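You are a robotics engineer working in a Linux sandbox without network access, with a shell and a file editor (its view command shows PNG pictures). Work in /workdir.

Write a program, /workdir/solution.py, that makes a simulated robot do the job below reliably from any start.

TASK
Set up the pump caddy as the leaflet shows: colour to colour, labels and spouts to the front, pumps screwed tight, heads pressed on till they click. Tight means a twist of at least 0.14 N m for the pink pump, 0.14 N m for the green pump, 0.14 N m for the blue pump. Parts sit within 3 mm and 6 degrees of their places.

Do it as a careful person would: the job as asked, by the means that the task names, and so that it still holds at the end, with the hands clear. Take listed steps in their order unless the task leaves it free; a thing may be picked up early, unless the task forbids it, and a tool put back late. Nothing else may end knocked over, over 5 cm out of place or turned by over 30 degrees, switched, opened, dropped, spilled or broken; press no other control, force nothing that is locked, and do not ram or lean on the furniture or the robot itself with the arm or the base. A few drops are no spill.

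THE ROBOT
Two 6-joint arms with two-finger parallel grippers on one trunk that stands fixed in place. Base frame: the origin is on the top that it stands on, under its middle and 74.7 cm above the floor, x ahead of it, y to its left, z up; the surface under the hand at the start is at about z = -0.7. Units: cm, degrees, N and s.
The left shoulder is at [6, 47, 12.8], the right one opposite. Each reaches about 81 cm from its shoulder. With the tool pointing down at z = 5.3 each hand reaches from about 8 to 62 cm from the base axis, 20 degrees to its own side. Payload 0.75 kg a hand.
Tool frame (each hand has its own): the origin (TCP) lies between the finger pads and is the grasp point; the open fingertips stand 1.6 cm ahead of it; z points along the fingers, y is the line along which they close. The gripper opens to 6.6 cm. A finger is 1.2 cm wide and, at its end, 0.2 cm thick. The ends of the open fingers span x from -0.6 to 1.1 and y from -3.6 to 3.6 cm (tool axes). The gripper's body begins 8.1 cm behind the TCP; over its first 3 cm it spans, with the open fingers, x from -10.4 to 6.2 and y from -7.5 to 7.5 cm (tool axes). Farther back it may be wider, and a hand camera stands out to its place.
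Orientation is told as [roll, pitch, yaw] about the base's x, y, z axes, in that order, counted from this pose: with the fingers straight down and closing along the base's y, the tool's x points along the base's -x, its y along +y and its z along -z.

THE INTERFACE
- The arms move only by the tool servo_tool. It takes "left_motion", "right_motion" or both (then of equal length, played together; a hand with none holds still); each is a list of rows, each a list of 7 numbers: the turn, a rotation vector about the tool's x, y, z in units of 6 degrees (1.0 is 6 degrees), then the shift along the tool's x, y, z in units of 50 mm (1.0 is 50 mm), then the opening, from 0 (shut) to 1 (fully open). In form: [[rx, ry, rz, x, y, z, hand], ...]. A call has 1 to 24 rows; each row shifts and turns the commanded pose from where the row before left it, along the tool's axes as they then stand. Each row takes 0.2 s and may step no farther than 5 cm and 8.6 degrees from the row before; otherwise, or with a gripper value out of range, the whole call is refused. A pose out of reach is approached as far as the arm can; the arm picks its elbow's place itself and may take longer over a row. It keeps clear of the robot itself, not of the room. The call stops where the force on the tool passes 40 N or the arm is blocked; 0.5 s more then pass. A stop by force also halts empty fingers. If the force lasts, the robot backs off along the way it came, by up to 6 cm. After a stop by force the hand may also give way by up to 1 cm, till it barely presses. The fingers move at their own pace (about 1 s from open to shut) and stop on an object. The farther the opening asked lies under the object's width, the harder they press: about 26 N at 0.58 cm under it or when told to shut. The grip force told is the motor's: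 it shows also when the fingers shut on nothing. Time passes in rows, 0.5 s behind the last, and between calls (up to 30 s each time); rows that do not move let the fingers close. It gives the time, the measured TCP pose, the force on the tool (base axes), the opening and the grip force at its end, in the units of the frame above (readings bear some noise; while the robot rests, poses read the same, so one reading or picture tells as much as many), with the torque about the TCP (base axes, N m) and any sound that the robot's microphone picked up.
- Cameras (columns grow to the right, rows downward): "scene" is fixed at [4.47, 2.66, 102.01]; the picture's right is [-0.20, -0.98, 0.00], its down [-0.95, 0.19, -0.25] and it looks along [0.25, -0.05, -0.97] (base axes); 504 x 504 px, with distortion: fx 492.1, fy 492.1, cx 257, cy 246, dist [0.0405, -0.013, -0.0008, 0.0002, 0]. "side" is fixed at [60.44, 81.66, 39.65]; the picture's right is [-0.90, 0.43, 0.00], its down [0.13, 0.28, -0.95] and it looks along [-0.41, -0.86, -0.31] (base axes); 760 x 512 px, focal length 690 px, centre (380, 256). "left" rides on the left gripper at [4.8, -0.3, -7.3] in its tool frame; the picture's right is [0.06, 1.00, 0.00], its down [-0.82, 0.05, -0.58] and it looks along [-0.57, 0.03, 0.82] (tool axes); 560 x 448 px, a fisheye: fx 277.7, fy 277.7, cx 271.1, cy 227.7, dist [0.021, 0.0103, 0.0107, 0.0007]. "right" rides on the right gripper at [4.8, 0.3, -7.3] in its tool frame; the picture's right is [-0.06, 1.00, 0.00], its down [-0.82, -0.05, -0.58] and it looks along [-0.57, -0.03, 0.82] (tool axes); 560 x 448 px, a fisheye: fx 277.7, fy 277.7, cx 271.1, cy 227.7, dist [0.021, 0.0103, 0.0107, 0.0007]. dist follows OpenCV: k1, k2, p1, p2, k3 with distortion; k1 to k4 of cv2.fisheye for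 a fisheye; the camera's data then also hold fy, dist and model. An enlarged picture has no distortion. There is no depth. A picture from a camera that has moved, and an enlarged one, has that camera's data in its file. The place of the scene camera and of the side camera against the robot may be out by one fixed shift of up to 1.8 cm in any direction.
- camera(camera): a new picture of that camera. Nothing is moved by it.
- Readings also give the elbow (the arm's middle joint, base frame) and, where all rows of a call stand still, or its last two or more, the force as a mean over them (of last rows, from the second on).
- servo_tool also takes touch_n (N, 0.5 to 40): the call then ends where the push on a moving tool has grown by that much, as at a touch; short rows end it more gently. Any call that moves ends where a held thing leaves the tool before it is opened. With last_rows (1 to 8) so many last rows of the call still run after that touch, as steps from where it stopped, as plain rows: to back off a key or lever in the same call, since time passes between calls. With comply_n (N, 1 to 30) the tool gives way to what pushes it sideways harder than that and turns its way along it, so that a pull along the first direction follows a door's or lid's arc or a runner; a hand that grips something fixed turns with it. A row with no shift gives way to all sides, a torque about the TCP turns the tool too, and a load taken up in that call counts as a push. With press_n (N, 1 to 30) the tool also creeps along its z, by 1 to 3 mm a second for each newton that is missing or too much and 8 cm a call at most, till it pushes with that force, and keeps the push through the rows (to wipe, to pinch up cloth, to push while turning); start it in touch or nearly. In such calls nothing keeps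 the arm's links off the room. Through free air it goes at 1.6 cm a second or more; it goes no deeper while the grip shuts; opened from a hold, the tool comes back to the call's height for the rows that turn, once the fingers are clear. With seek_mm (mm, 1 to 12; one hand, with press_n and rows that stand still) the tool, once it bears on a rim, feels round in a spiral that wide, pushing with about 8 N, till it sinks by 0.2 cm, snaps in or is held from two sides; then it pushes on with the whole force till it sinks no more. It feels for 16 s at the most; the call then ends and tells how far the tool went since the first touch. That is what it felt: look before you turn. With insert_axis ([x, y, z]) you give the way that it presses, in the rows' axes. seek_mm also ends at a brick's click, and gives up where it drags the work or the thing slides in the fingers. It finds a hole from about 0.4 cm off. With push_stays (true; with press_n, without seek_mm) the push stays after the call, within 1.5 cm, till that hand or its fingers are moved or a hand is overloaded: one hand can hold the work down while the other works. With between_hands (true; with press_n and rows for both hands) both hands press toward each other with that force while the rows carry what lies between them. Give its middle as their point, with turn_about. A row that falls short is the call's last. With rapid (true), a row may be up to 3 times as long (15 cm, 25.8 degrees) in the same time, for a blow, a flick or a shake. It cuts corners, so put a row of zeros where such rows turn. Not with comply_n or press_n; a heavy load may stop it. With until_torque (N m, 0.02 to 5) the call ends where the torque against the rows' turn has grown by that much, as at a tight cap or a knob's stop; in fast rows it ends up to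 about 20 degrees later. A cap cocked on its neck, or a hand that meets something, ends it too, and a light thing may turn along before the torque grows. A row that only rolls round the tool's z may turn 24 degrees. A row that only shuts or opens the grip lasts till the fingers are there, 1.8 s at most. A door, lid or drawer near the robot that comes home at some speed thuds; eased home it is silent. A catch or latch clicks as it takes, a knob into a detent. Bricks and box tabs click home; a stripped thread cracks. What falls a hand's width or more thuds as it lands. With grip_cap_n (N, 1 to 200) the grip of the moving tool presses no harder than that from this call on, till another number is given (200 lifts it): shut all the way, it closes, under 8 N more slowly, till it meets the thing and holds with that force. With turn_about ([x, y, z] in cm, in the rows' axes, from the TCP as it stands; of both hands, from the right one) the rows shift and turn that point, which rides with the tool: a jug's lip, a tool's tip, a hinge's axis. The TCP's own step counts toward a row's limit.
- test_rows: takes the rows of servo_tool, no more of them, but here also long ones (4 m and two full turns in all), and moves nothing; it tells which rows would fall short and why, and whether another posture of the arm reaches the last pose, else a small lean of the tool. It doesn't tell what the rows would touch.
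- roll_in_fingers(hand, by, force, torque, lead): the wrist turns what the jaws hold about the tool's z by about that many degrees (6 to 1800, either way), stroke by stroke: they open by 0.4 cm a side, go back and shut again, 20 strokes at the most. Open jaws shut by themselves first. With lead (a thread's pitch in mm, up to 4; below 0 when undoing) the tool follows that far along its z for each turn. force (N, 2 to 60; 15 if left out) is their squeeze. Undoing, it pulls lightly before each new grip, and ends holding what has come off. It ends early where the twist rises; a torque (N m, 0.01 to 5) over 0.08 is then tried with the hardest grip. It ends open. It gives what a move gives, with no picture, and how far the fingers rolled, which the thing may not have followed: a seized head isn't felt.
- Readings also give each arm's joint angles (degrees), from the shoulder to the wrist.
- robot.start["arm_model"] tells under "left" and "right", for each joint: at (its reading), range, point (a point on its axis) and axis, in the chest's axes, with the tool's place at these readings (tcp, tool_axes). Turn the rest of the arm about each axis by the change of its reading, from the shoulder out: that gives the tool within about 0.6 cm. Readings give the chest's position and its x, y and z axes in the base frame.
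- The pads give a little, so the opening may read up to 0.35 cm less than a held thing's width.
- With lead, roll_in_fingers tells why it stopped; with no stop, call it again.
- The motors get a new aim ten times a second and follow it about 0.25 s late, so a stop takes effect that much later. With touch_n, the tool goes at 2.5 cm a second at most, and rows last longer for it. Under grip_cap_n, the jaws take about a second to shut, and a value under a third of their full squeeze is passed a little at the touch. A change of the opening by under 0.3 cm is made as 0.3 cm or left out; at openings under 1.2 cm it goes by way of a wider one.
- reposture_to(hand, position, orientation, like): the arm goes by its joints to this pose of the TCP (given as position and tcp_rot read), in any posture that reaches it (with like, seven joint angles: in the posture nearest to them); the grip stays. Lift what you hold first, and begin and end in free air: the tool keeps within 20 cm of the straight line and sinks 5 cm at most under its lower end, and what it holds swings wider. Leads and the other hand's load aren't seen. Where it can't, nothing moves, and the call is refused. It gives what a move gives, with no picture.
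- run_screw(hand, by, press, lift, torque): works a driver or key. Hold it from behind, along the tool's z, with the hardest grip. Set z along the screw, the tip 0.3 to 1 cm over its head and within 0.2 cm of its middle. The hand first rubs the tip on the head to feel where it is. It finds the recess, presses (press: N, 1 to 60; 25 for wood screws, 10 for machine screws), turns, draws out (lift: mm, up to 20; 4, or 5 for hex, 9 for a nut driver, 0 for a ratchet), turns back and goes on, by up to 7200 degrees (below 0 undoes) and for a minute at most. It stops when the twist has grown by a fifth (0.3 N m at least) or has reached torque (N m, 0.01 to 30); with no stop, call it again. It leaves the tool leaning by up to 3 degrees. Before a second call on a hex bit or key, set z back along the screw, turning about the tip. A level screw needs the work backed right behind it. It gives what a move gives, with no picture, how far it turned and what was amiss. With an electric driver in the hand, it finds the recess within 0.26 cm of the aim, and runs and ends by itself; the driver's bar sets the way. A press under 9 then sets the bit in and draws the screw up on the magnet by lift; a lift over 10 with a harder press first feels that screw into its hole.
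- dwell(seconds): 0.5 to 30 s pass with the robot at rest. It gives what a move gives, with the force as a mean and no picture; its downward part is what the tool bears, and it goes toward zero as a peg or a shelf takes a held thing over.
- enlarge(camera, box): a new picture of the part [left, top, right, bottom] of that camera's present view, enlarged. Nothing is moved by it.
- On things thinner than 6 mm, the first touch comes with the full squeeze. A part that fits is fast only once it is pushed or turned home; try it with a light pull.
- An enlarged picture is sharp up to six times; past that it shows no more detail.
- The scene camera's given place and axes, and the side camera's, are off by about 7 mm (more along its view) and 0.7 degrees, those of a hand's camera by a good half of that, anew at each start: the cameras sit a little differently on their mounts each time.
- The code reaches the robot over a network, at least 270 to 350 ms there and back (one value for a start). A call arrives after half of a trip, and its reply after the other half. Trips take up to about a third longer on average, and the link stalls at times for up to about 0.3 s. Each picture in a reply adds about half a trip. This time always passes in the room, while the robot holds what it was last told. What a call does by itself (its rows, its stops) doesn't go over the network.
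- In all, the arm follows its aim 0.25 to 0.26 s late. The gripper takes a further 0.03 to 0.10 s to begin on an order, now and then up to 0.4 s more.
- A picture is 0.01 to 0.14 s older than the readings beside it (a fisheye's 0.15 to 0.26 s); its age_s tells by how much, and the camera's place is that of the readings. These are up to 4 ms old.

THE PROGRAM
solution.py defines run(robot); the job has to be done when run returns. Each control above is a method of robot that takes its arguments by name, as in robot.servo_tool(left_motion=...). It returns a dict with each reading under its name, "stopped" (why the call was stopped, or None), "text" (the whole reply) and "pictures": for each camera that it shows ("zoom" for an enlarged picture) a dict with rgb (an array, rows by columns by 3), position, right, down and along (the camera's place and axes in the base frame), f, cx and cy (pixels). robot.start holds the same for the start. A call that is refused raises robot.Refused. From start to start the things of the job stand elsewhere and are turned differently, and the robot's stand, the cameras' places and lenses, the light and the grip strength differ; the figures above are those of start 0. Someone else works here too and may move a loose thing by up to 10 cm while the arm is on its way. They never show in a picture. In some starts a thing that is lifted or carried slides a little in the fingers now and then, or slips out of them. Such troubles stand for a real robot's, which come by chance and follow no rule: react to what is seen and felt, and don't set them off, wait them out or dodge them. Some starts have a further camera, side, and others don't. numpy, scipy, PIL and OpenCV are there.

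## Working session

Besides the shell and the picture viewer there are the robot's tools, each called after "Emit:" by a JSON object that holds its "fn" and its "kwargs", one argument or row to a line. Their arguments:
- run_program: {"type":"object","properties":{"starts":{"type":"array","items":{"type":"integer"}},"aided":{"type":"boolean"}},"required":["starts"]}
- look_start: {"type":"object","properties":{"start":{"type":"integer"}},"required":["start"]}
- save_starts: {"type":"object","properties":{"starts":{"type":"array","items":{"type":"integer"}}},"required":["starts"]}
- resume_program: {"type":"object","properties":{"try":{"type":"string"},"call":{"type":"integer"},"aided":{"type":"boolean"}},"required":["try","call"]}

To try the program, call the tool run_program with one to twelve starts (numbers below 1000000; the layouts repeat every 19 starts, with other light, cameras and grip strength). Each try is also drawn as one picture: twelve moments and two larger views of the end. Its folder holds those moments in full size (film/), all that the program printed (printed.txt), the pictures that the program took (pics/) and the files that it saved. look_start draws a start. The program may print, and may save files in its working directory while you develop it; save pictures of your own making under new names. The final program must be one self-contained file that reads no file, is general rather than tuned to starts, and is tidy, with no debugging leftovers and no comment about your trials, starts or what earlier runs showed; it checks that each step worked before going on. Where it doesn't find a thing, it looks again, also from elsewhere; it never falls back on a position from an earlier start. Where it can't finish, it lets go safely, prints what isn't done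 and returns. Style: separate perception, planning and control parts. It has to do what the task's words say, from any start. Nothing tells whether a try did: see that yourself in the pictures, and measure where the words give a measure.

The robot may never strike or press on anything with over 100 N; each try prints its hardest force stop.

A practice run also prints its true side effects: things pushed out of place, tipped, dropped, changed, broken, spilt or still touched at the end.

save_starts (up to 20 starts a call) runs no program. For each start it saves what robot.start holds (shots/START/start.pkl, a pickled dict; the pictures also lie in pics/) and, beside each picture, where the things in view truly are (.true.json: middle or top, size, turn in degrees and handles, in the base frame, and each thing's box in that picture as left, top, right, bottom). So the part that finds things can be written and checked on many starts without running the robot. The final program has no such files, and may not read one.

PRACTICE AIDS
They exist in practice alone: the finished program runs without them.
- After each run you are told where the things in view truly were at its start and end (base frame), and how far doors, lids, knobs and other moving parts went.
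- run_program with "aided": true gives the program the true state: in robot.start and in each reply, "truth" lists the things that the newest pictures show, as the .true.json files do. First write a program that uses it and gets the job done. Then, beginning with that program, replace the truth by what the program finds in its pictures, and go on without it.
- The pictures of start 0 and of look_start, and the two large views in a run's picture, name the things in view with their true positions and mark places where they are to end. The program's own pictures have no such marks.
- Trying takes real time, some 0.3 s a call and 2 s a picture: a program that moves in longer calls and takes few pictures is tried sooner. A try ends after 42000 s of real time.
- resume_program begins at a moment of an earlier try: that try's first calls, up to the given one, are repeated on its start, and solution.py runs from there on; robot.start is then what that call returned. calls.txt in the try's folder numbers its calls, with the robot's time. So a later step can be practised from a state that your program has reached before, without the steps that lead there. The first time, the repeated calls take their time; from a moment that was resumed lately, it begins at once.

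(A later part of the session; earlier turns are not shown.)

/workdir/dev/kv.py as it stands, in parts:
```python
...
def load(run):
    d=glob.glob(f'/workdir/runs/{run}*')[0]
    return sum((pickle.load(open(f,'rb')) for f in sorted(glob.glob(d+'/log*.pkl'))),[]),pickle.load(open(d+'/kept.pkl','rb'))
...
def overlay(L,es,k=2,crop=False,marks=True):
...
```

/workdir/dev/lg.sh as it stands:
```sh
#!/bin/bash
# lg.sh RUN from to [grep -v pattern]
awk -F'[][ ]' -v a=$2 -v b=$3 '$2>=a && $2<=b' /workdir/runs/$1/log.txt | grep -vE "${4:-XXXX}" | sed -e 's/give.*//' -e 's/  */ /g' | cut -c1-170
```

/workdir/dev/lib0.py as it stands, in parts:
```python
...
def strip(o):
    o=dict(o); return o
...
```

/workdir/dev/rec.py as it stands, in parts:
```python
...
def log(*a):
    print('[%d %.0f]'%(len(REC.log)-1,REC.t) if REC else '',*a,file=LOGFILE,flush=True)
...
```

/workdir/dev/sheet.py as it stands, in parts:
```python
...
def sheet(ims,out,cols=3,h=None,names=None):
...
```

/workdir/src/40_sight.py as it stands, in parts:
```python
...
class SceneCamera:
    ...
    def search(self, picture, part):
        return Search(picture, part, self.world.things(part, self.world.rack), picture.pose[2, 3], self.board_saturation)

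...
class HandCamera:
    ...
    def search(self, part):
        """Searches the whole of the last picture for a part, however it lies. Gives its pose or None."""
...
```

```bash
cd /workdir && dev/lg.sh 022_start207 45 110 "side|fix|push"
```

```text
[51 110] calib [-0.40 -0.27 0.09 1.80 0.79 0.55 0.00 0.17 -0.05 -0.25 -0.15 -0.00] [-0.27 0.78 0.17 0.00 -0.00 -0.00] [-0.34 0.03 -0.21 0.00 -0.00 -0.00]
[54 117] measure green pump sup 0.00 n 0 [ 0.00 0.00 0.00 0.00 -0.00 -0.00] at [ 28.21 15.71 1.56]
[54 117] measure green pump sup 0.00 n 0 [ 0.00 0.00 0.00 0.00 -0.00 -0.00] at [ 28.21 15.71 1.56]
[54 117] green pump cand 0.78 sup 0.00 [ 28.21 15.71 1.56] [-0.00 0.99 0.17]
[54 117] measure green pump sup 0.97 n 107 [ 0.06 -0.04 0.00 0.02 -0.05 -0.43] at [ 25.47 11.02 8.45]
[54 117] green pump cand 0.75 sup 0.97 [ 25.47 11.02 8.45] [ 0.00 0.00 1.00]
[54 117] measure green pump sup 0.00 n 1 [ 0.01 -0.00 0.00 -0.02 -0.01 0.45] at [ 27.38 14.32 1.56]
[54 117] measure green pump sup 0.00 n 2 [ 0.06 0.00 0.00 -0.04 -0.01 0.56] at [ 27.43 14.33 1.56]
[54 117] green pump cand 0.75 sup 0.00 [ 27.38 14.32 1.56] [-0.00 0.99 0.17]
[54 117] LEG trough right lean -15 at [-2.50 0.00 2.00] cost 0.51 True [ 0.00 -3.43 2.60]
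[58 126] measure trough sup 0.79 n 110 [ 0.07 0.09 -0.04 -0.06 -0.17 -0.08] at [ 1.65 16.45 0.02]
[58 126] measure trough sup 0.79 n 110 [ 0.07 0.09 -0.04 -0.06 -0.17 -0.08] at [ 1.65 16.45 0.02]
[60 129] measure trough sup 0.00 n 0 [ 0.00 0.00 -0.00 -0.00 -0.00 -0.02] at [ 1.65 16.45 0.02]
[60 129] measure trough sup 0.00 n 8 [ 0.60 -0.33 0.00 -0.00 0.00 16.62] at [ 2.25 16.12 0.03]
[60 129] measure trough sup 0.00 n 8 [-0.05 -0.27 0.07 0.67 1.07 14.02] at [ 1.60 16.18 0.09]
[60 129] TROUBLE trough the trough is not where it was
[66 140] measure green pump sup 0.00 n 0 [ 0.00 0.00 0.00 0.00 0.00 -0.00] at [ 28.21 15.71 1.56]
[66 140] measure green pump sup 0.00 n 0 [ 0.00 0.00 0.00 0.00 -0.00 -0.00] at [ 28.21 15.71 1.56]
[66 140] green pump cand 0.78 sup 0.00 [ 28.21 15.71 1.56] [-0.00 0.99 0.17]
[66 140] measure green pump sup 0.96 n 106 [ 0.06 -0.04 -0.01 0.00 -0.06 -0.18] at [ 25.48 11.02 8.44]
[66 140] green pump cand 0.74 sup 0.96 [ 25.48 11.02 8.44] [ 0.00 0.00 1.00]
[66 140] measure green pump sup 0.00 n 1 [ 0.01 -0.00 0.00 -0.02 -0.01 0.45] at [ 27.38 14.32 1.56]
[66 140] measure green pump sup 0.00 n 1 [ 0.03 -0.01 0.00 -0.01 -0.01 0.29] at [ 27.41 14.31 1.56]
[66 140] green pump cand 0.75 sup 0.00 [ 27.38 14.32 1.56] [-0.00 0.99 0.17]
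[67 140] measure trough sup 0.81 n 130 [ 0.04 -0.27 0.05 0.11 0.06 -0.91] at [-5.37 11.23 0.05]
[67 140] measure trough sup 0.81 n 129 [ 0.05 -0.30 0.11 0.10 0.06 -0.91] at [-5.37 11.20 0.11]
[67 140] trough cand 0.76 sup 0.81 [-5.37 11.23 0.05] [ 0.00 -0.00 1.00]
[67 140] measure trough sup 0.23 n 37 [-0.31 0.20 0.06 0.01 -0.00 -1.51] at [-5.14 10.17 0.06]
[67 140] measure trough sup 0.23 n 37 [-0.44 0.36 -0.00 -0.03 0.00 -1.35] at [-5.28 10.33 -0.00]
[67 140] trough cand 0.82 sup 0.23 [-5.14 10.17 0.06] [ 0.00 0.00 1.00]
[70 148] measure trough sup 0.79 n 76 [ 0.02 -0.02 -0.10 -0.13 -0.01 -0.16] at [-5.35 11.21 -0.05]
[70 148] measure trough sup 0.79 n 76 [ 0.02 -0.02 -0.10 -0.13 -0.01 -0.16] at [-5.35 11.21 -0.05]
[70 148] measure trough sup 0.77 n 73 [ 0.02 -0.46 -0.12 -0.06 0.00 -1.06] at [-5.36 11.27 -0.12]
[70 148] measure trough sup 0.79 n 75 [ 0.02 -0.50 -0.08 -0.09 -0.01 -1.12] at [-5.35 11.23 -0.08]
[70 148] measure trough sup 0.75 n 71 [ 0.01 -0.35 -0.26 0.40 -0.11 -1.08] at [-5.37 11.38 -0.26]
[70 148] measure trough sup 0.00 n 0 [ 0.00 0.00 0.00 0.00 0.00 0.00] at [ 2.41 -1.70 0.00]
[70 148] measure trough sup 0.00 n 0 [ 0.00 0.00 0.00 0.00 0.00 0.00] at [ 2.41 -1.70 0.00]
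[70 148] measure trough sup 0.00 n 0 [ 0.00 0.00 0.00 0.00 0.00 0.00] at [ 2.41 -1.70 0.00]
[70 148] measure trough sup 1.00 n 93 [ 0.11 0.17 0.26 -20.94 6.19 2.89] at [-5.30 11.17 0.34]
[70 148] examine trough (array([-5.30, 11.17, 0.34]), array([ 0.05, 0.58, 0.81]))
[72 151] measure trough sup 0.41 n 43 [-0.09 -0.31 -0.02 -0.04 -0.81 -1.11] at [-5.39 10.86 0.32]
[72 151] measure trough sup 0.32 n 32 [-0.21 0.22 0.04 -3.86 -0.19 -4.99] at [-5.51 11.39 0.37]
[72 151] measure trough sup 0.81 n 82 [ 0.16 -0.16 0.25 -18.03 -2.90 -3.52] at [-5.14 11.01 0.59]
[72 151] measure trough sup 0.90 n 102 [-0.16 -0.09 -0.09 -0.05 -0.02 -0.99] at [-5.34 11.21 -0.09]
[72 151] examine trough (array([-5.34, 11.21, -0.09]), array([-0.00, 0.00, 1.00]))
[74 156] measure trough sup 0.69 n 75 [-0.02 0.05 0.04 -0.01 -0.03 0.13] at [-5.36 11.26 -0.04]
[74 156] measure trough sup 0.70 n 76 [-0.02 0.05 0.04 0.01 -0.03 0.15] at [-5.36 11.26 -0.04]
[74 156] measure trough sup 0.68 n 74 [-0.00 0.07 0.01 -1.61 0.98 1.07] at [-5.34 11.28 -0.07]
[74 156] measure trough sup 0.69 n 75 [-0.26 0.23 -0.03 -0.05 -0.09 5.12] at [-5.36 11.25 -0.03]
[74 156] measure trough sup 0.65 n 71 [-0.26 0.25 -0.04 -0.05 -0.05 5.22] at [-5.36 11.26 -0.04]
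[74 156] measure trough sup 0.70 n 76 [-0.29 0.17 0.05 -1.08 -0.87 4.50] at [-5.38 11.18 0.05]
[74 156] measure trough sup 0.84 n 79 [ -0.11 0.13 0.59 -21.59 2.26 -1.50] at [-5.49 11.10 0.54]
[74 156] measure trough sup 0.68 n 74 [ -0.07 -0.22 0.06 -14.35 2.04 -0.13] at [-5.37 11.23 0.00]
[74 156] measure trough sup 0.71 n 77 [-0.28 0.02 0.11 0.97 13.01 -0.50] at [-5.38 11.19 0.05]
[74 156] measure trough sup 0.68 n 74 [ 0.20 -0.03 0.07 -2.83 -14.36 -0.22] at [-5.37 11.22 0.01]
[74 156] measure trough sup 0.89 n 83 [ 0.15 -0.06 0.26 4.19 1.81 3.21] at [-5.40 11.28 0.30]
[74 156] examine trough (array([-5.40, 11.28, 0.30]), array([ 0.07, -0.58, 0.81]))
[76 162] measure trough sup 0.66 n 59 [-0.28 -0.41 -0.09 -0.11 -0.05 -3.38] at [-5.34 11.24 -0.09]
[76 162] measure trough sup 0.67 n 60 [-0.30 -0.43 -0.06 -0.12 -0.04 -3.41] at [-5.36 11.22 -0.06]
[76 162] measure trough sup 0.71 n 65 [-0.25 -0.38 -0.16 -0.75 -0.63 -3.83] at [-5.31 11.27 -0.16]
[76 162] measure trough sup 0.00 n 0 [ 0.00 0.00 0.00 0.00 0.00 0.00] at [ 3.17 -5.14 0.00]
[76 162] measure trough sup 0.00 n 0 [ 0.00 0.00 0.00 0.00 0.00 0.00] at [ 3.17 -5.14 0.00]
[76 162] measure trough sup 0.00 n 0 [ 0.00 0.00 0.00 0.00 0.00 0.00] at [ 3.17 -5.14 0.00]
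[76 162] measure trough sup 0.00 n 0 [ 0.00 0.00 0.00 0.00 0.00 0.00] at [-6.09 9.17 3.35]
[76 162] measure trough sup 0.00 n 0 [ 0.00 0.00 0.00 0.00 0.00 0.00] at [-6.19 9.51 2.85]
[76 162] measure trough sup 0.00 n 0 [ 0.00 0.00 0.00 0.00 0.00 0.00] at [-5.82 11.06 4.06]
[76 162] measure trough sup 0.86 n 76 [-0.18 0.02 0.08 -3.27 -6.92 -5.10] at [-5.51 10.76 0.95]
[78 168] measure trough sup 0.99 n 92 [ 0.16 -0.04 -0.03 2.13 0.20 0.41] at [-5.35 10.72 0.93]
[78 168] examine trough (array([-5.35, 10.72, 0.93]), array([-0.02, -0.61, 0.79]))
[78 168] LEG trough left lean -30 at [-2.50 0.00 2.00] cost 2.06 True [ 0.00 -3.43 2.60]
[80 174] measure trough sup 0.43 n 54 [-0.55 0.74 0.18 1.02 0.91 -1.99] at [-5.90 11.47 1.11]
[80 174] measure trough sup 0.44 n 61 [-1.40 1.37 0.47 2.74 2.19 -1.96] at [-6.75 12.09 1.40]
[80 174] measure trough sup 0.51 n 68 [-1.08 1.31 0.62 2.86 1.78 -2.52] at [-6.44 12.03 1.54]
[80 174] TROUBLE trough the trough is not where it was
[85 183] measure green pump sup 0.00 n 0 [ 0.00 0.00 0.00 0.00 -0.00 0.00] at [ 28.22 15.71 1.56]
[85 183] measure green pump sup 0.00 n 0 [ 0.00 0.00 0.00 -0.00 -0.00 -0.00] at [ 28.22 15.71 1.56]
[85 183] green pump cand 0.78 sup 0.00 [ 28.22 15.71 1.56] [-0.00 0.99 0.17]
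[85 183] measure green pump sup 0.97 n 107 [ 0.06 -0.03 -0.01 0.02 -0.04 0.07] at [ 25.48 11.02 8.44]
[85 183] green pump cand 0.74 sup 0.97 [ 25.48 11.02 8.44] [ 0.00 0.00 1.00]
[85 183] measure green pump sup 0.00 n 0 [ 0.00 0.00 0.00 0.00 0.00 0.00] at [ 27.39 14.32 1.56]
[85 183] measure green pump sup 0.00 n 0 [ 0.00 0.00 0.00 0.00 0.00 0.00] at [ 27.39 14.32 1.56]
[85 183] green pump cand 0.74 sup 0.00 [ 27.39 14.32 1.56] [ 0.00 0.99 0.17]
[86 183] measure trough sup 0.80 n 128 [ 0.01 -0.43 -0.02 0.12 0.04 -3.42] at [-5.38 11.27 -0.02]
[86 183] measure trough sup 0.78 n 124 [ 0.02 -0.50 0.11 0.15 0.06 -3.41] at [-5.36 11.20 0.11]
[86 183] trough cand 0.76 sup 0.80 [-5.38 11.27 -0.02] [ 0.00 -0.00 1.00]
[86 183] measure trough sup 0.23 n 36 [-0.31 0.26 0.08 0.00 0.00 -2.16] at [-5.12 10.23 0.08]
[86 183] measure trough sup 0.23 n 37 [-0.47 0.33 0.01 -0.02 0.01 -1.97] at [-5.29 10.30 0.01]
[86 183] trough cand 0.82 sup 0.23 [-5.12 10.23 0.08] [-0.00 0.00 1.00]
[89 191] measure trough sup 0.71 n 65 [ 0.02 -0.01 -0.08 -0.09 -0.01 -0.22] at [-5.36 11.26 -0.10]
[89 191] measure trough sup 0.71 n 65 [ 0.02 -0.02 -0.08 -0.09 -0.01 -0.23] at [-5.36 11.26 -0.10]
[89 191] measure trough sup 0.68 n 63 [ 0.02 -0.05 -0.06 -0.91 -0.03 -0.21] at [-5.36 11.23 -0.09]
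[89 191] measure trough sup 0.72 n 66 [-0.07 -0.45 -0.14 -0.08 0.05 -6.54] at [-5.36 11.29 -0.14]
[89 191] measure trough sup 0.70 n 63 [-0.06 -0.51 -0.07 -0.07 -0.00 -6.71] at [-5.35 11.23 -0.07]
[89 191] measure trough sup 0.73 n 66 [-0.10 -0.34 -0.27 -0.43 1.28 -5.49] at [-5.40 11.39 -0.27]
[89 191] measure trough sup 0.00 n 0 [ 0.00 0.00 0.00 0.00 0.00 0.00] at [ 1.15 -0.82 0.00]
[89 191] measure trough sup 0.00 n 0 [ 0.00 0.00 0.00 0.00 0.00 0.00] at [ 1.15 -0.82 0.00]
[89 191] measure trough sup 0.00 n 0 [ 0.00 0.00 0.00 0.00 0.00 0.00] at [ 1.15 -0.82 0.00]
[89 191] measure trough sup 0.98 n 87 [ 0.16 0.15 0.29 -19.99 4.31 1.02] at [-5.26 11.18 0.30]
[89 191] examine trough (array([-5.26, 11.18, 0.30]), array([ 0.02, 0.56, 0.83]))
[91 195] measure trough sup 0.42 n 44 [-0.18 -0.32 -0.05 -0.16 -0.28 -0.46] at [-5.45 10.87 0.25]
[91 195] measure trough sup 0.28 n 29 [-0.13 0.23 0.00 -2.05 0.07 -5.56] at [-5.39 11.41 0.30]
[91 195] measure trough sup 0.80 n 81 [ 0.14 -0.19 0.34 -20.87 -1.40 -3.16] at [-5.12 10.99 0.64]
[91 195] measure trough sup 0.93 n 106 [-0.15 -0.05 -0.05 -0.01 -0.03 1.46] at [-5.34 11.21 -0.05]
[91 195] examine trough (array([-5.34, 11.21, -0.05]), array([-0.00, 0.00, 1.00]))
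[93 199] measure trough sup 0.62 n 67 [-0.03 0.03 0.01 -0.10 0.06 0.14] at [-5.37 11.24 -0.04]
[93 199] measure trough sup 0.61 n 66 [-0.03 0.03 0.01 -0.09 0.06 0.14] at [-5.37 11.24 -0.04]
[93 199] measure trough sup 0.63 n 68 [-0.02 0.02 0.01 -0.72 0.55 0.36] at [-5.37 11.23 -0.05]
[93 199] measure trough sup 0.64 n 69 [-0.10 -0.02 -0.04 -0.14 0.02 5.09] at [-5.37 11.24 -0.04]
[93 199] measure trough sup 0.61 n 66 [-0.10 -0.03 -0.03 -0.11 0.04 5.10] at [-5.37 11.24 -0.03]
[93 199] measure trough sup 0.65 n 70 [-0.10 -0.04 -0.04 -0.76 0.41 5.23] at [-5.37 11.22 -0.04]
[93 199] measure trough sup 0.86 n 79 [ -0.09 0.20 0.44 -21.39 3.60 -0.15] at [-5.47 11.17 0.41]
[93 199] examine trough (array([-5.47, 11.17, 0.41]), array([-0.00, 0.58, 0.81]))
[95 203] measure trough sup 0.67 n 59 [-0.12 -0.57 -0.09 -0.10 -0.07 -0.94] at [-5.35 11.26 -0.09]
[95 203] measure trough sup 0.67 n 59 [-0.14 -0.60 -0.06 -0.10 -0.04 -0.95] at [-5.37 11.23 -0.06]
[95 203] measure trough sup 0.74 n 66 [-0.07 -0.52 -0.19 -0.42 -0.77 -1.41] at [-5.30 11.31 -0.19]
[95 203] measure trough sup 0.00 n 0 [ 0.00 0.00 0.00 0.00 0.00 0.00] at [-6.45 9.13 3.36]
[95 203] measure trough sup 0.00 n 0 [ 0.00 0.00 0.00 0.00 0.00 0.00] at [-6.31 8.97 3.62]
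[95 203] measure trough sup 0.00 n 0 [ 0.00 0.00 0.00 0.00 0.00 0.00] at [-5.94 10.52 4.83]
[95 203] measure trough sup 0.91 n 79 [ 0.08 0.13 0.18 -3.18 -0.40 1.62] at [-5.15 11.50 -0.13]
[97 208] measure trough sup 0.97 n 89 [-0.18 0.02 0.01 0.46 1.07 0.71] at [-5.33 11.52 -0.13]
[97 208] examine trough (array([-5.33, 11.52, -0.13]), array([ 0.05, -0.60, 0.80]))
[97 208] TROUBLE trough no arm can bring the trough to its place
[102 217] measure green pump sup 0.00 n 0 [ 0.00 0.00 0.00 -0.00 0.00 0.00] at [ 28.19 15.73 1.56]
[102 217] measure green pump sup 0.00 n 1 [-0.34 0.24 0.00 0.07 0.05 1.83] at [ 27.85 15.97 1.57]
[102 217] green pump cand 0.79 sup 0.00 [ 28.19 15.73 1.56] [-0.00 0.99 0.17]
[102 217] measure green pump sup 0.96 n 106 [ 0.05 -0.04 -0.01 0.02 -0.03 -0.07] at [ 25.47 11.02 8.44]
[102 217] green pump cand 0.74 sup 0.96 [ 25.47 11.02 8.44] [ 0.00 0.00 1.00]
[102 217] measure green pump sup 0.00 n 0 [ 0.00 0.00 0.00 0.00 0.00 0.00] at [ 27.47 14.31 1.56]
[102 217] measure green pump sup 0.00 n 0 [ 0.00 0.00 0.00 0.00 0.00 0.00] at [ 27.47 14.31 1.56]
[102 217] green pump cand 0.75 sup 0.00 [ 27.47 14.31 1.56] [ 0.00 0.99 0.17]
[105 225] measure trough sup 0.95 n 86 [ 0.03 -0.00 -0.00 0.49 0.57 0.59] at [-5.30 11.52 -0.13]
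[105 225] examine trough (array([-5.30, 11.52, -0.13]), array([ 0.04, -0.59, 0.80]))
[105 225] TROUBLE trough no arm can bring the trough to its place
[110 233] measure green pump sup 0.00 n 0 [ 0.00 0.00 0.00 -0.00 -0.00 -0.00] at [ 28.22 15.71 1.56]
[110 233] measure green pump sup 0.00 n 0 [ 0.00 0.00 0.00 0.00 -0.00 -0.00] at [ 28.22 15.71 1.56]
[110 233] green pump cand 0.78 sup 0.00 [ 28.22 15.71 1.56] [ 0.00 0.99 0.17]
[110 233] measure green pump sup 0.97 n 107 [ 0.06 -0.03 -0.01 0.01 -0.05 -0.15] at [ 25.48 11.02 8.44]
[110 233] green pump cand 0.74 sup 0.97 [ 25.48 11.02 8.44] [ 0.00 0.00 1.00]
[110 233] measure green pump sup 0.00 n 1 [ 0.01 -0.00 0.00 -0.02 -0.01 0.45] at [ 27.38 14.32 1.56]
[110 233] measure green pump sup 0.00 n 1 [ 0.03 -0.01 0.00 -0.01 -0.01 0.29] at [ 27.40 14.31 1.56]
[110 233] green pump cand 0.75 sup 0.00 [ 27.38 14.32 1.56] [-0.00 0.99 0.17]
```

```bash
cd /workdir && grep -nE "LEG|TROUBLE|inserted" runs/022_start193/log.txt | sed -e 's/  */ /g' | cut -c1-140 | sed -n 12,26p
```

```text
346:[285 512] LEG green pump right lean -15 at [ 0.00 0.00 0.85] cost 0.47 True [ 0.08 2.74 10.05]
380:[318 565] inserted green pump True False [ 0.07 2.61 10.81]
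436:[386 686] LEG blue pump right lean 0 at [ 0.00 0.00 0.85] cost 0.23 True [ 7.19 2.66 10.05]
470:[415 735] inserted blue pump True False [ 7.23 2.57 10.80]
533:[479 851] LEG pink head right lean 0 at [ 0.00 0.00 1.75] cost 5.10 False [ 10.29 16.74 0.00]
557:[500 901] LEG pink head right lean -15 at [ 0.00 0.00 1.75] cost 1.06 True [-7.09 2.66 12.48]
584:[525 942] inserted pink head True False [-7.14 2.56 12.84]
603:[545 976] LEG green head right lean 0 at [ 0.00 0.00 1.75] cost 0.95 True [-0.00 2.67 12.37]
633:[578 1031] inserted green head True True [-0.02 2.65 12.42]
634:[578 1031] LEG blue head right lean 0 at [ 0.00 0.00 1.75] cost 0.48 True [ 7.21 2.69 12.35]
697:[632 1109] TROUBLE blue head the blue head does not go in
1008:[685 1231] LEG blue bottle right lean -90 at [ 0.00 0.00 2.80] cost 9.47 False [ 14.25 16.00 2.42]
1034:[707 1274] LEG blue bottle left lean 45 at [ 0.00 0.00 5.80] cost 4.44 False [ 9.00 16.00 0.00]
1043:[715 1295] TROUBLE blue bottle the blue bottle is not where it was
1171:[736 1327] LEG blue bottle right lean -90 at [ 0.00 0.00 2.80] cost 10.63 False [ 19.25 12.00 2.42]
```

View /workdir/runs/022_start193/film.png

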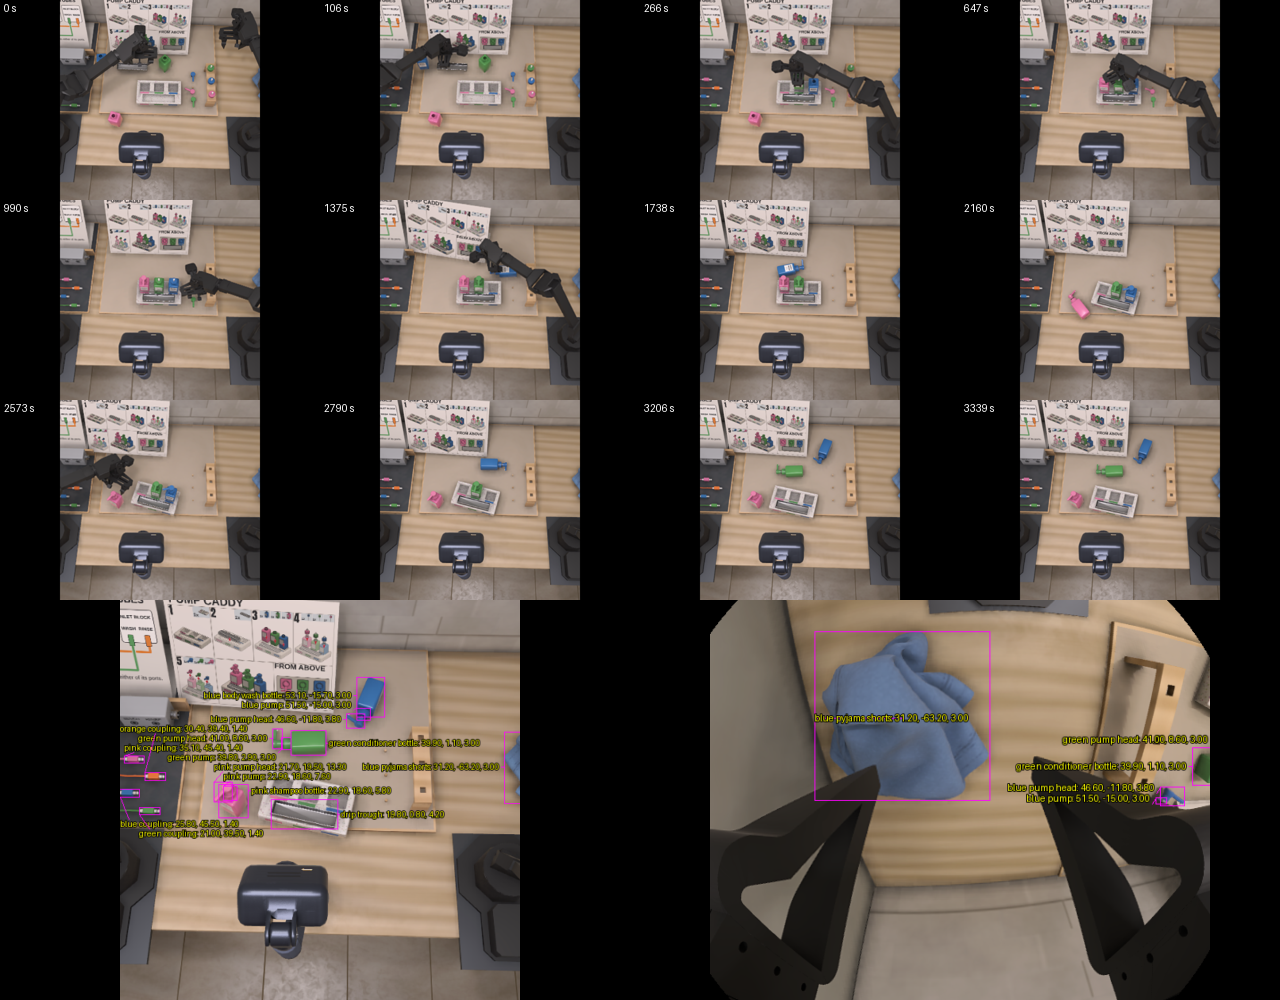

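```bash
cd /workdir && dev/lg.sh 022_start193 579 634 "side|cand" | cut -c1-135; dev/lg.sh 022_start193 635 686 "cand|fix|measure|push|settled" | cut -c1-150
```

```text
[581 1037] fix right sup 0.65 n 13 [ 0.02 -0.03 -0.00 -0.02 -0.03 0.06]
[581 1037] measure blue head sup 0.97 n 71 [ 0.00 0.06 -0.04 -0.00 0.00 -0.11] at [17.48 11.10 -0.09]
[583 1039] fix right sup 0.82 n 9 [ 0.03 -0.02 -0.01 -0.01 -0.03 0.04]
[583 1039] measure blue head sup 0.96 n 76 [-0.01 -0.01 0.02 0.04 0.00 0.07] at [17.47 11.09 -0.07]
[584 1042] push left [-0.02 -0.00 0.01 0.03 0.08 -0.07] F [1.8, 1.6, 3.3] w 3.74
[585 1043] push left [-0.04 0.05 -0.07 0.05 0.10 -0.12] F [1.9, 0.9, 3.6] w 3.74
[585 1043] settled 0 [-0.04 0.05 -0.07 0.05 0.10 -0.12]
[586 1044] gripped blue head 2.35 32.6
[587 1044] measure blue head sup 0.83 n 79 [ 0.03 0.03 -0.01 0.16 -0.04 -0.26] at [17.50 11.10 -0.10]
[587 1044] measure blue head sup 0.83 n 80 [ 0.03 0.04 -0.01 0.53 -0.21 -0.30] at [17.51 11.11 -0.11]
[587 1044] fix right sup 1.00 n 4 [ 0.05 -0.03 -0.03 0.01 -0.05 0.07]
[590 1050] measure blue head sup 0.88 n 85 [ 0.01 -0.02 0.04 -0.24 0.02 -0.12] at [ 11.20 2.82 15.47]
[590 1050] fix right sup 0.87 n 93 [-0.00 0.01 0.00 0.00 0.01 -0.02]
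[590 1050] measure blue pump sup 1.00 n 22 [-0.02 0.00 -0.00 0.03 -0.00 0.00] at [ 7.19 2.69 10.05]
[592 1052] measure blue head sup 0.60 n 27 [-0.01 -0.12 0.13 -0.01 0.02 -0.10] at [ 7.19 2.46 14.45]
[592 1052] measure blue head sup 0.53 n 26 [-0.01 -0.20 0.20 -1.45 0.01 -1.21] at [ 7.19 2.37 14.52]
[592 1052] fix right sup 1.00 n 93 [-0.01 0.01 -0.01 0.01 -0.05 0.01]
[593 1054] settled 0 [ 0.01 0.02 0.02 -0.02 -0.06 -0.23]
[594 1056] push left [ 0.04 0.06 -0.47 -0.09 -0.19 -0.06] F [0.0, 0.4, 9.6] w 2.35
[595 1058] press 4 left [-0.05 0.09 -0.41 -0.06 0.05 -0.11] F [-3.4, -3.8, 5.0] 
[596 1059] press 10 left [-0.02 0.03 -0.33 -0.17 0.09 -0.13] F [0.0, 4.7, 15.5] 
[596 1059] sunk to [ 0.03 -0.02 0.77] of 0.44
[599 1062] measure blue head sup 0.56 n 27 [ 0.01 -0.07 0.09 -0.02 0.01 0.19] at [ 7.25 2.62 14.27]
[599 1062] measure blue head sup 0.54 n 27 [ 0.00 -0.11 0.15 0.09 0.14 -0.84] at [ 7.25 2.58 14.33]
[599 1062] fix right sup 1.00 n 88 [ 0.01 -0.00 0.01 -0.02 -0.02 0.02]
[600 1064] settled 0 [-0.02 0.00 0.21 0.13 0.10 -0.00]
[601 1066] push left [ 0.11 0.03 -0.41 -0.13 -0.27 -0.15] F [2.4, 5.6, 15.3] w 2.35
[602 1067] press 4 left [ 0.03 0.03 -0.39 -0.10 -0.03 -0.16] F [-1.9, 0.7, 3.4] 
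[603 1069] press 10 left [ 0.03 0.06 -0.37 -0.24 0.09 -0.17] F [-1.0, 2.3, 13.5] 
[603 1069] sunk to [-0.02 -0.05 0.81] of 0.44
[606 1072] measure blue head sup 0.54 n 28 [ 0.00 -0.10 0.12 0.02 0.02 0.01] at [ 7.25 2.60 14.36]
[606 1072] measure blue head sup 0.52 n 27 [-0.00 -0.06 0.12 1.28 0.16 -1.15] at [ 7.25 2.64 14.35]
[606 1072] fix right sup 1.00 n 83 [-0.02 0.00 0.01 -0.01 0.02 0.00]
[607 1074] settled 0 [-0.01 0.04 0.04 0.10 -0.17 0.11]
[608 1075] push left [ 0.17 0.06 -0.54 -0.24 -0.47 -0.09] F [0.9, 2.2, 7.7] w 2.34
[609 1077] press 4 left [ 0.17 0.06 -0.53 -0.23 -0.46 -0.09] F [-1.7, 0.1, 4.7] 
[610 1078] press 10 left [ 0.05 0.09 -0.55 -0.14 -0.10 -0.19] F [-2.4, 1.9, 13.3] 
[610 1078] sunk to [-0.05 -0.08 0.99] of 0.44
[613 1081] measure blue head sup 0.55 n 28 [-0.00 -0.01 0.02 0.04 0.02 -0.07] at [ 7.12 2.68 14.35]
[613 1081] measure blue head sup 0.53 n 27 [-0.01 0.00 0.02 0.61 0.17 0.25] at [ 7.12 2.69 14.35]
[613 1081] fix right sup 0.99 n 87 [-0.01 0.00 0.00 0.00 -0.02 0.00]
[614 1083] settled 0 [-0.02 -0.01 -0.09 -0.12 0.15 0.00]
[615 1085] push left [ 0.14 0.02 -0.60 -0.12 -0.39 0.02] F [2.6, 4.6, 15.1] w 2.35
[616 1086] press 4 left [ 0.06 0.02 -0.58 -0.14 -0.25 -0.07] F [-0.3, 0.7, 5.4] 
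[617 1088] press 10 left [-0.11 -0.04 -0.52 -0.32 0.24 -0.14] F [1.7, 6.5, 19.4] 
[617 1088] sunk to [ 0.12 0.05 0.96] of 0.44
[620 1091] measure blue head sup 0.50 n 28 [-0.00 -0.08 0.09 0.03 0.00 -0.08] at [ 7.09 2.74 14.61]
[620 1091] measure blue head sup 0.50 n 28 [-0.00 -0.01 0.07 2.34 0.08 -0.13] at [ 7.09 2.81 14.59]
[620 1091] fix right sup 0.96 n 80 [-0.00 -0.00 -0.00 -0.00 -0.02 -0.00]
[621 1093] settled 0 [ 0.01 0.04 -0.05 -0.01 -0.21 0.04]
[622 1095] push left [ 0.09 0.00 -0.65 -0.24 -0.35 -0.04] F [2.9, 5.0, 17.0] w 2.35
[623 1096] press 4 left [-0.01 0.02 -0.63 -0.20 -0.07 -0.05] F [-5.4, -4.1, 2.9] 
[624 1098] press 10 left [-0.02 0.04 -0.63 -0.31 0.08 -0.16] F [-2.1, 0.4, 11.6] 
[624 1098] sunk to [ 0.02 -0.03 1.06] of 0.44
[627 1101] measure blue head sup 0.59 n 27 [-0.00 0.05 -0.06 0.04 0.01 0.02] at [ 7.21 2.72 14.36]
[627 1101] measure blue head sup 0.57 n 27 [-0.01 0.08 -0.07 1.27 0.15 0.23] at [ 7.21 2.76 14.35]
[627 1101] fix right sup 0.96 n 83 [-0.00 0.00 -0.00 0.00 -0.02 0.01]
[628 1103] settled 0 [-0.00 -0.01 -0.03 -0.08 0.13 0.01]
[629 1105] push left [ 0.11 0.07 -0.51 0.12 -0.30 0.06] F [2.0, 5.5, 16.6] w 2.35
[630 1106] press 4 left [-0.02 0.13 -0.53 0.22 0.01 0.04] F [-4.2, -3.7, 5.6] 
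[631 1108] press 10 left [ 0.03 0.13 -0.51 -0.11 0.06 -0.16] F [-4.1, -0.4, 10.9] 
[631 1108] sunk to [-0.03 -0.13 0.95] of 0.44
[632 1109] TROUBLE blue head the blue head does not go in
[635 1116] HEARD snap
[635 1116] stopped stopped in row 16 (right hand): the force on the tool passed its limit at 49 N (the readings are from after the stop); the commande
[638 1120] HEARD thud
[663 1191] examine blue head (array([ 5.09, -0.64, 3.54]), array([ 0.22, 0.01, 0.97]))
[665 1200] inspect trough True True False (array([ 0.02, -3.36, 2.61]), '-0.2')
[665 1200] pink bottle side 0 coloured 0.00 facing 0.47
[665 1200] pink bottle side 1 coloured 0.88 facing 0.53
[665 1200] inspect pink bottle True True False (array([-7.21, 2.73, 0.87]), '-1.4')
[665 1200] green bottle side 0 coloured 0.00 facing 0.55
[665 1200] inspect green bottle True True False (array([-0.05, 2.68, 0.85]), '-1.4')
[665 1200] inspect blue bottle False True True None
[667 1204] inspect blue bottle False True True None
[669 1207] inspect blue bottle False True True None
[672 1213] blue bottle side 2 coloured 0.00 facing 0.87
[683 1226] examine blue bottle (array([ 17.36, 14.48, 2.68]), array([ 0.01, -1.00, -0.04]))
[683 1226] blue bottle side 0 coloured 0.00 facing 0.94
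[685 1231] inspect trough True True False (array([ 0.01, -3.38, 2.63]), '-0.3')
[685 1231] pink bottle side 0 coloured 0.00 facing 0.51
[685 1231] pink bottle side 1 coloured 0.95 facing 0.45
[685 1231] inspect pink bottle True True False (array([-7.26, 2.79, 0.81]), '-1.9')
[685 1231] green bottle side 0 coloured 0.00 facing 0.60
[685 1231] inspect green bottle True True False (array([-0.06, 2.74, 0.77]), '-1.7')
[685 1231] LEG blue bottle right lean -90 at [ 0.00 0.00 2.80] cost 9.47 False [ 14.25 16.00 2.42]
```

```bash
cd /workdir/dev && python3 kv.py 022_start193 3 400 0 590,592,599,606,627,637 || grep -E "^6(3[0-9]) " ../runs/022_start193/calls.txt
```

```text
630 1106.2 s servo_tool
631 1107.8 s servo_tool
632 1109.2 s servo_tool
633 1110.7 s servo_tool
634 1111.9 s reposture_to
635 1115.8 s servo_tool
636 1117.4 s servo_tool
637 1118.8 s servo_tool
638 1120.0 s servo_tool
639 1122.0 s servo_toolTraceback (most recent call last):
  File "/workdir/dev/kv.py", line 24, in <module>
    ims.append(overlay(L,es,3 if int(crop) else 2,int(crop)) if es else np.ascontiguousarray(list(L[c][2]['pictures'].values())[0]['rgb'][...,::-1]))
                                                                                             ~~~~~~~~~~~~~~~~~~~~~~~~~~~~~~~~~~^^^
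IndexError: list index out of range
```

```bash
cd /workdir/dev && python3 - <<'EOF'
from kv import *
L,K=load('022_start193')
ims=[overlay(L,[e for e in K if e['call']==c],2)[120:720,260:900] for c in (590,592,599,627)]
sheet(ims,'/workdir/v/a.png',2,480,['590','592','599','627'])
EOF
```

```text
(no output)
```

View /workdir/v/a.png

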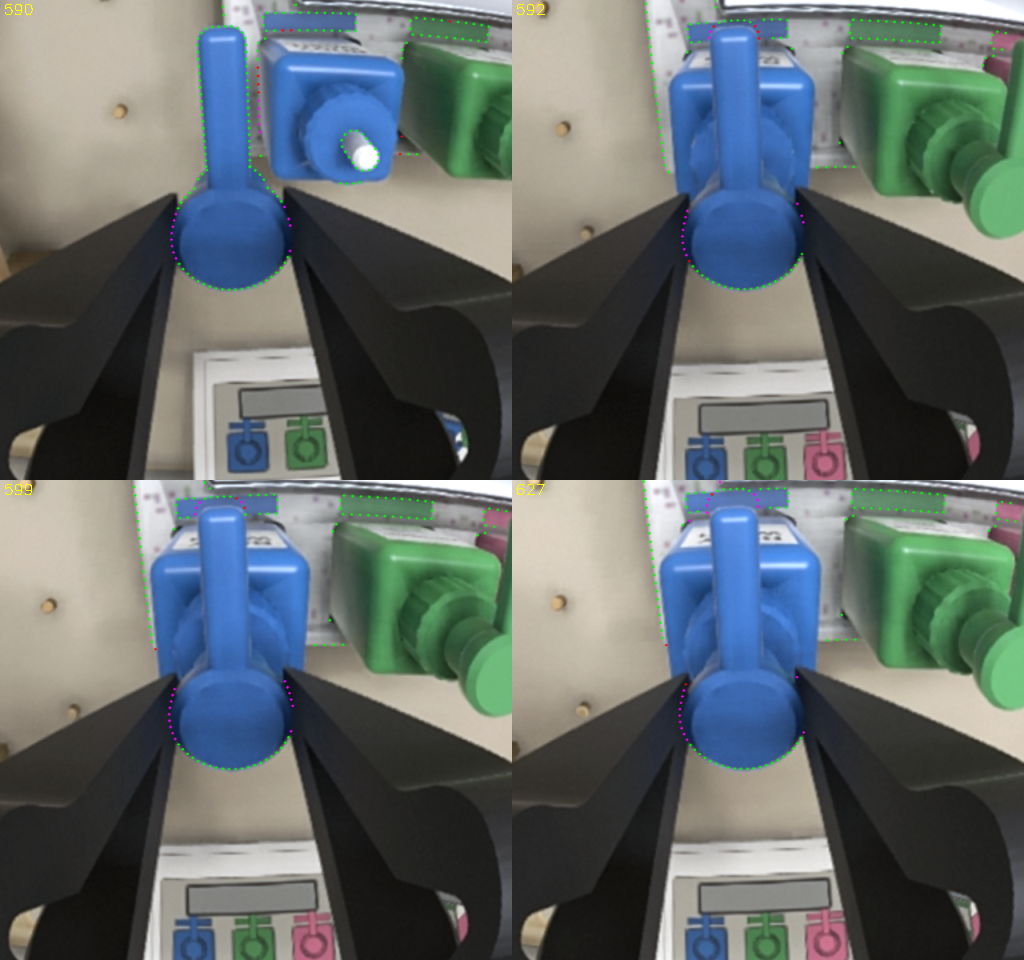

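```bash
cd /workdir && cat > dev/t32.py <<'EOF'
import glob,re,collections,numpy as np
np.set_printoptions(precision=2,suppress=True,linewidth=190)
S=collections.defaultdict(list); H=[]
for f in sorted(glob.glob('/workdir/runs/0[12][1267]_start*/log.txt')):
    if int(f.split('/')[3][:3])<16: continue
    held=None; seq=[]
    for l in open(f):
        if '193' in f and 'does not go in' in l: break
        m=re.search(r'gripped (\w+ ?[a-z]*) ',l)
        if m: held=m[1].strip(); seq=[]
        if re.search('inserted|TROUBLE|LEG|STROKE|stroke|slice',l):
            if held and 'head' in held and seq: H.append((f.split('/')[3][9:],seq))
            held=None
        m=re.search(r'measure ([a-z ]+) sup ([\d.]+) n (\d+) \[(.*?)\]',l)
        if m and m[1]==held: S[held.split()[-1]].append([float(m[2]),int(m[3]),np.linalg.norm([float(v) for v in m[4].split()[:3]])])
        m=re.search(r'sunk to \[(.*?)\] of',l)
        if m: seq.append(float(m[1].split()[2]))
for k,v in S.items():
    v=np.array(v); print(k,len(v))
    for lo,hi in ((0,.45),(.45,.55),(.55,.65),(.65,.75),(.75,.85),(.85,1.01)):
        w=v[(v[:,0]>=lo)&(v[:,0]<hi)]
        if len(w): print('  ',lo,len(w),'n',np.percentile(w[:,1],[5,50]),'move',np.percentile(w[:,2],[50,90,100]))
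print(np.sort([s[0] for _,s in H])); print([h for h in H if len(h[1])>1])
EOF
python3 dev/t32.py
```

```text
trough 264
   0 1 n [59. 59.] move [0.07 0.07 0.07]
   0.45 10 n [73.45 83.5 ] move [0.28 0.4  0.47]
   0.55 13 n [94. 98.] move [0.61 0.81 1.2 ]
   0.65 51 n [104.5 113. ] move [0.04 0.63 0.91]
   0.75 138 n [114.85 126.  ] move [0.04 0.14 1.51]
   0.85 51 n [127. 139.] move [0.11 1.65 1.88]
bottle 863
   0 88 n [35.05 60.  ] move [0.39 1.08 2.54]
   0.45 23 n [72.2 79. ] move [0.58 1.11 1.18]
   0.55 27 n [ 88.9 130. ] move [0.04 0.65 1.18]
   0.65 186 n [130. 145.] move [0.1  0.26 1.59]
   0.75 321 n [136. 158.] move [0.11 0.26 1.5 ]
   0.85 218 n [ 89.85 129.  ] move [0.17 1.52 1.95]
pump 862
   0 105 n [ 5.2 20. ] move [0.41 0.81 1.29]
   0.45 14 n [25.55 31.5 ] move [0.47 1.01 1.11]
   0.55 33 n [22.6 47. ] move [0.12 0.42 0.99]
   0.65 148 n [43. 68.] move [0.05 0.17 0.53]
   0.75 355 n [48. 82.] move [0.03 0.11 1.09]
   0.85 207 n [28. 63.] move [0.06 0.18 1.81]
head 685
   0 105 n [ 8. 17.] move [0.39 1.05 1.32]
   0.45 25 n [22.4 26. ] move [0.55 0.96 1.26]
   0.55 23 n [14.2 30. ] move [0.09 0.33 0.52]
   0.65 54 n [16.65 31.  ] move [0.08 0.32 1.01]
   0.75 140 n [20. 62.] move [0.08 0.28 1.84]
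   0.85 338 n [22. 53.] move [0.06 1.27 2.05]
[0.19 0.34 0.42 0.42 0.45 0.48 0.49 0.51 0.53 0.53 0.55 0.57 0.57 0.57 0.57 0.58 0.58 0.58 0.58 0.59 0.59 0.6  0.6  0.6  0.6  0.61 0.61 0.61 0.61 0.62 0.62 0.62 0.62 0.62 0.62 0.62 0.62
 0.62 0.63 0.63 0.63 0.64 0.64 0.64 0.64 0.64 0.64 0.65 0.65 0.67 0.67 0.67 0.68 0.68 0.68 0.68 0.68 0.69 0.69 0.69 0.7  0.7  0.7  0.7  0.7  0.71 0.71 0.71 0.71 0.72 0.73 0.73 0.73 0.74
 0.83]
[('198', [0.83, 0.74])]
```

```bash
cd /workdir && for r in 195 196; do n=$(grep -m1 "did not close" runs/022_start$r/log.txt | awk -F'[][ ]' '{print $2}'); dev/lg.sh 022_start$r $((n-12)) $n "cand|fix|side" | cut -c1-130; echo; done; grep -E "TROUBLE|examine|LEG" runs/022_start191/log.txt | head -22 | sed -e 's/  */ /g' -e 's/array//g' | cut -c1-110
```

```text
[300 560] measure pink pump sup 0.00 n 6 [-0.07 0.15 0.01 -0.00 -0.00 -0.00] at [-7.23 2.79 11.81]
[300 560] measure pink pump sup 0.46 n 23 [ 1.07 0.09 -0.03 -0.02 0.01 0.37] at [-6.08 2.73 11.78]
[300 560] measure pink pump sup 0.84 n 31 [ 0.35 0.06 -1.25 0.52 -5.36 -0.25] at [-6.81 2.70 10.55]
[301 563] LEG green pump right lean -30 at [ 0.00 0.00 0.85] cost 1.13 True [ 0.00 2.72 10.05]
[305 573] measure green pump sup 0.81 n 59 [ 0.06 -0.09 -0.06 0.01 -0.05 0.01] at [ 25.51 10.94 8.40]
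[305 573] measure green pump sup 0.78 n 57 [ 0.06 -0.09 -0.06 0.01 -0.03 -3.76] at [ 25.51 10.94 8.39]
[307 575] measure green pump sup 0.88 n 49 [-0.01 0.18 -0.12 0.01 -0.01 0.11] at [ 25.50 11.12 8.28]
[308 578] push left [-0.03 0.01 0.05 0.13 0.25 0.33] F [-1.2, 1.2, 3.5] w 4.78
[309 580] push left [-0.06 -0.06 0.09 0.16 0.26 0.33] F [0.0, 0.9, 2.7] w 4.78
[309 580] settled 0 [-0.06 -0.06 0.09 0.16 0.26 0.33]
[310 582] gripped green pump 4.18 32.2
[310 582] TROUBLE green pump the fingers did not close on the green pump

[213 428] measure pink bottle sup 0.88 n 76 [-0.02 0.08 -0.00 -0.07 0.05 0.28] at [-7.23 2.84 0.80]
[213 428] inspect pink bottle True True False (array([-7.23, 2.84, 0.80]), '-0.3')
[213 428] measure green bottle sup 0.95 n 104 [ 0.01 0.10 -0.07 -0.05 -0.00 0.63] at [ 0.10 2.87 0.73]
[213 428] inspect green bottle True True False (array([ 0.10, 2.87, 0.73]), '0.6')
[213 428] measure blue bottle sup 0.98 n 53 [ 0.02 0.06 0.01 -0.00 -0.02 1.05] at [ 7.20 2.66 0.81]
[213 428] inspect blue bottle True True False (array([ 7.20, 2.66, 0.81]), '0.2')
[213 428] LEG pink pump right lean -45 at [ 0.00 0.00 0.85] cost 2.55 True [-7.23 2.77 10.05]
[218 442] measure pink pump sup 0.97 n 68 [ 0.02 -0.12 -0.03 0.05 -0.03 -0.12] at [25.51 -3.07 8.47]
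[220 445] measure pink pump sup 0.96 n 72 [-0.01 0.03 -0.01 0.03 0.02 0.02] at [25.50 -3.04 8.46]
[221 448] push left [-0.02 0.10 0.03 0.22 -0.04 -0.13] F [-1.5, 1.4, 2.7] w 4.8
[222 450] push left [-0.03 0.01 0.10 0.19 -0.04 -0.09] F [-1.1, 0.3, 3.2] w 4.8
[222 450] settled 0 [-0.03 0.01 0.10 0.19 -0.04 -0.09]
[223 451] gripped pink pump 4.18 27.8
[223 451] TROUBLE pink pump the fingers did not close on the pink pump

[47 101] LEG trough left lean 0 at [-2.50 0.00 2.00] cost 0.15 True [ 0.00 -3.43 2.60]
[61 126] TROUBLE trough the left hand was stopped: stopped in row 4 (left hand): the held thing left the tool;
[72 146] examine trough (([-8.42, 14.29, 1.75]), ([-0.14, 0.08, 0.99]))
[74 152] examine trough (([-9.42, 14.65, -0.03]), ([-0.00, -0.00, 1.00]))
[76 159] examine trough (([-9.46, 14.65, 0.12]), ([ 0.04, -0.64, 0.77]))
[80 168] examine trough (([-10.05, 15.40, 0.68]), ([ 0.06, -0.92, 0.38]))
[80 168] TROUBLE trough no arm can bring the trough to its place
[89 191] examine trough (([-8.22, 14.33, 1.94]), ([-0.15, 0.08, 0.99]))
[91 198] examine trough (([-9.42, 14.66, -0.03]), ([-0.00, -0.00, 1.00]))
[93 205] examine trough (([-9.62, 14.36, -0.38]), ([ 0.05, -0.64, 0.77]))
[97 216] examine trough (([-8.28, 14.37, 1.85]), ([-0.14, 0.07, 0.99]))
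[99 223] examine trough (([-9.41, 14.66, -0.02]), ([-0.00, -0.00, 1.00]))
[101 230] examine trough (([-9.50, 14.57, 0.01]), ([ 0.03, -0.64, 0.77]))
[105 242] examine trough (([-8.27, 14.35, 1.90]), ([-0.15, 0.08, 0.99]))
[107 248] examine trough (([-9.42, 14.66, 0.01]), ([-0.00, -0.00, 1.00]))
[109 256] examine trough (([-9.43, 14.66, 0.19]), ([ 0.03, -0.63, 0.78]))
[113 265] examine trough (([-9.49, 14.94, 0.15]), ([-0.09, -0.99, 0.14]))
[113 265] TROUBLE trough no arm can bring the trough to its place
[122 288] examine trough (([-9.46, 14.92, 0.15]), ([-0.08, -0.99, 0.14]))
[122 288] TROUBLE trough no arm can bring the trough to its place
[124 298] TROUBLE trough no arm can bring the trough to its place
[133 318] examine trough (([-8.28, 14.33, 1.93]), ([-0.15, 0.08, 0.99]))
```

```bash
cd /workdir && for d in runs/016_* runs/017_* runs/021_* runs/022_*; do t=$(grep -E "TROUBLE" $d/log.txt | grep -v dropped | sed -E 's/\[([0-9]+) [0-9]+\] TROUBLE /\1:/; s/ the .*not where.*/ MOVED/; s/ the .*(left the tool|slipped).*/ SLIP/' | grep -E "MOVED|SLIP" | head -4 | tr '\n' ';'); [ -n "$t" ] && echo "${d#runs/} $t"; done
python3 - <<'EOF'
import glob,re,collections,numpy as np
np.set_printoptions(precision=2,suppress=True,linewidth=190)
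S=collections.defaultdict(list)
for f in sorted(glob.glob('/workdir/runs/0[12][1267]_start*/log.txt')):
    if int(f.split('/')[3][:3])<16: continue
    for l in open(f):
        if '193' in f and 'does not go in' in l: break
        m=re.search(r'gripped (\w+ ?[a-z]*) ',l)
        if m: held=m[1].strip().split()[-1]
        m=re.search(r'sunk to \[(.*?)\] of (.*)',l)
        if m: S[held,m[2]].append(float(m[1].split()[2])-float(m[2]))
for k,v in S.items(): print(k,np.histogram(v,[-2,-.2,-.1,0,.1,.2,.27,.33,.4,.5,.6,.7,.8,3])[0])
EOF
```

```text
016_start0 89:blue bottle SLIP;160:pink bottle SLIP;
017_start43 175:pink bottle SLIP;
017_start44 90:blue bottle SLIP;101:blue bottle MOVED;112:blue bottle MOVED;122:blue bottle MOVED;
017_start45 146:pink bottle SLIP;
017_start48 50:trough MOVED;69:trough SLIP;218:pink bottle SLIP;467:blue pump MOVED;
021_start103 50:trough MOVED;
021_start106 48:trough MOVED;
021_start112 50:trough MOVED;
021_start96 51:trough MOVED;
021_start97 95:trough MOVED;113:trough MOVED;
022_start191 61:trough SLIP;
022_start193 715:blue bottle MOVED;898:blue bottle MOVED;1083:pink bottle SLIP;1266:pink bottle MOVED;
022_start196 105:blue bottle SLIP;
022_start207 60:trough MOVED;80:trough MOVED;
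('trough', '0.35') [ 0  1  9 12  5  2  1  0  0  0  0  0  0]
('trough', '-0.10') [ 0  0  0  0  1 10 16  1  2  0  0  0  0]
('bottle', '2.15') [12 18 11 30 15  5  0  0  0  0  0  0  0]
('bottle', '-0.10') [ 0  0  5 36 42  7  0  1  0  0  0  0  0]
('pump', '8.40') [ 9  7 27 35  7  1  0  0  0  0  0  0  0]
('pump', '0.70') [ 0  0  4 61 20  1  0  0  1  0  0  0  0]
('head', '0.44') [ 1  0  3  6 31 28  6  3  0  3  1  0  0]
```

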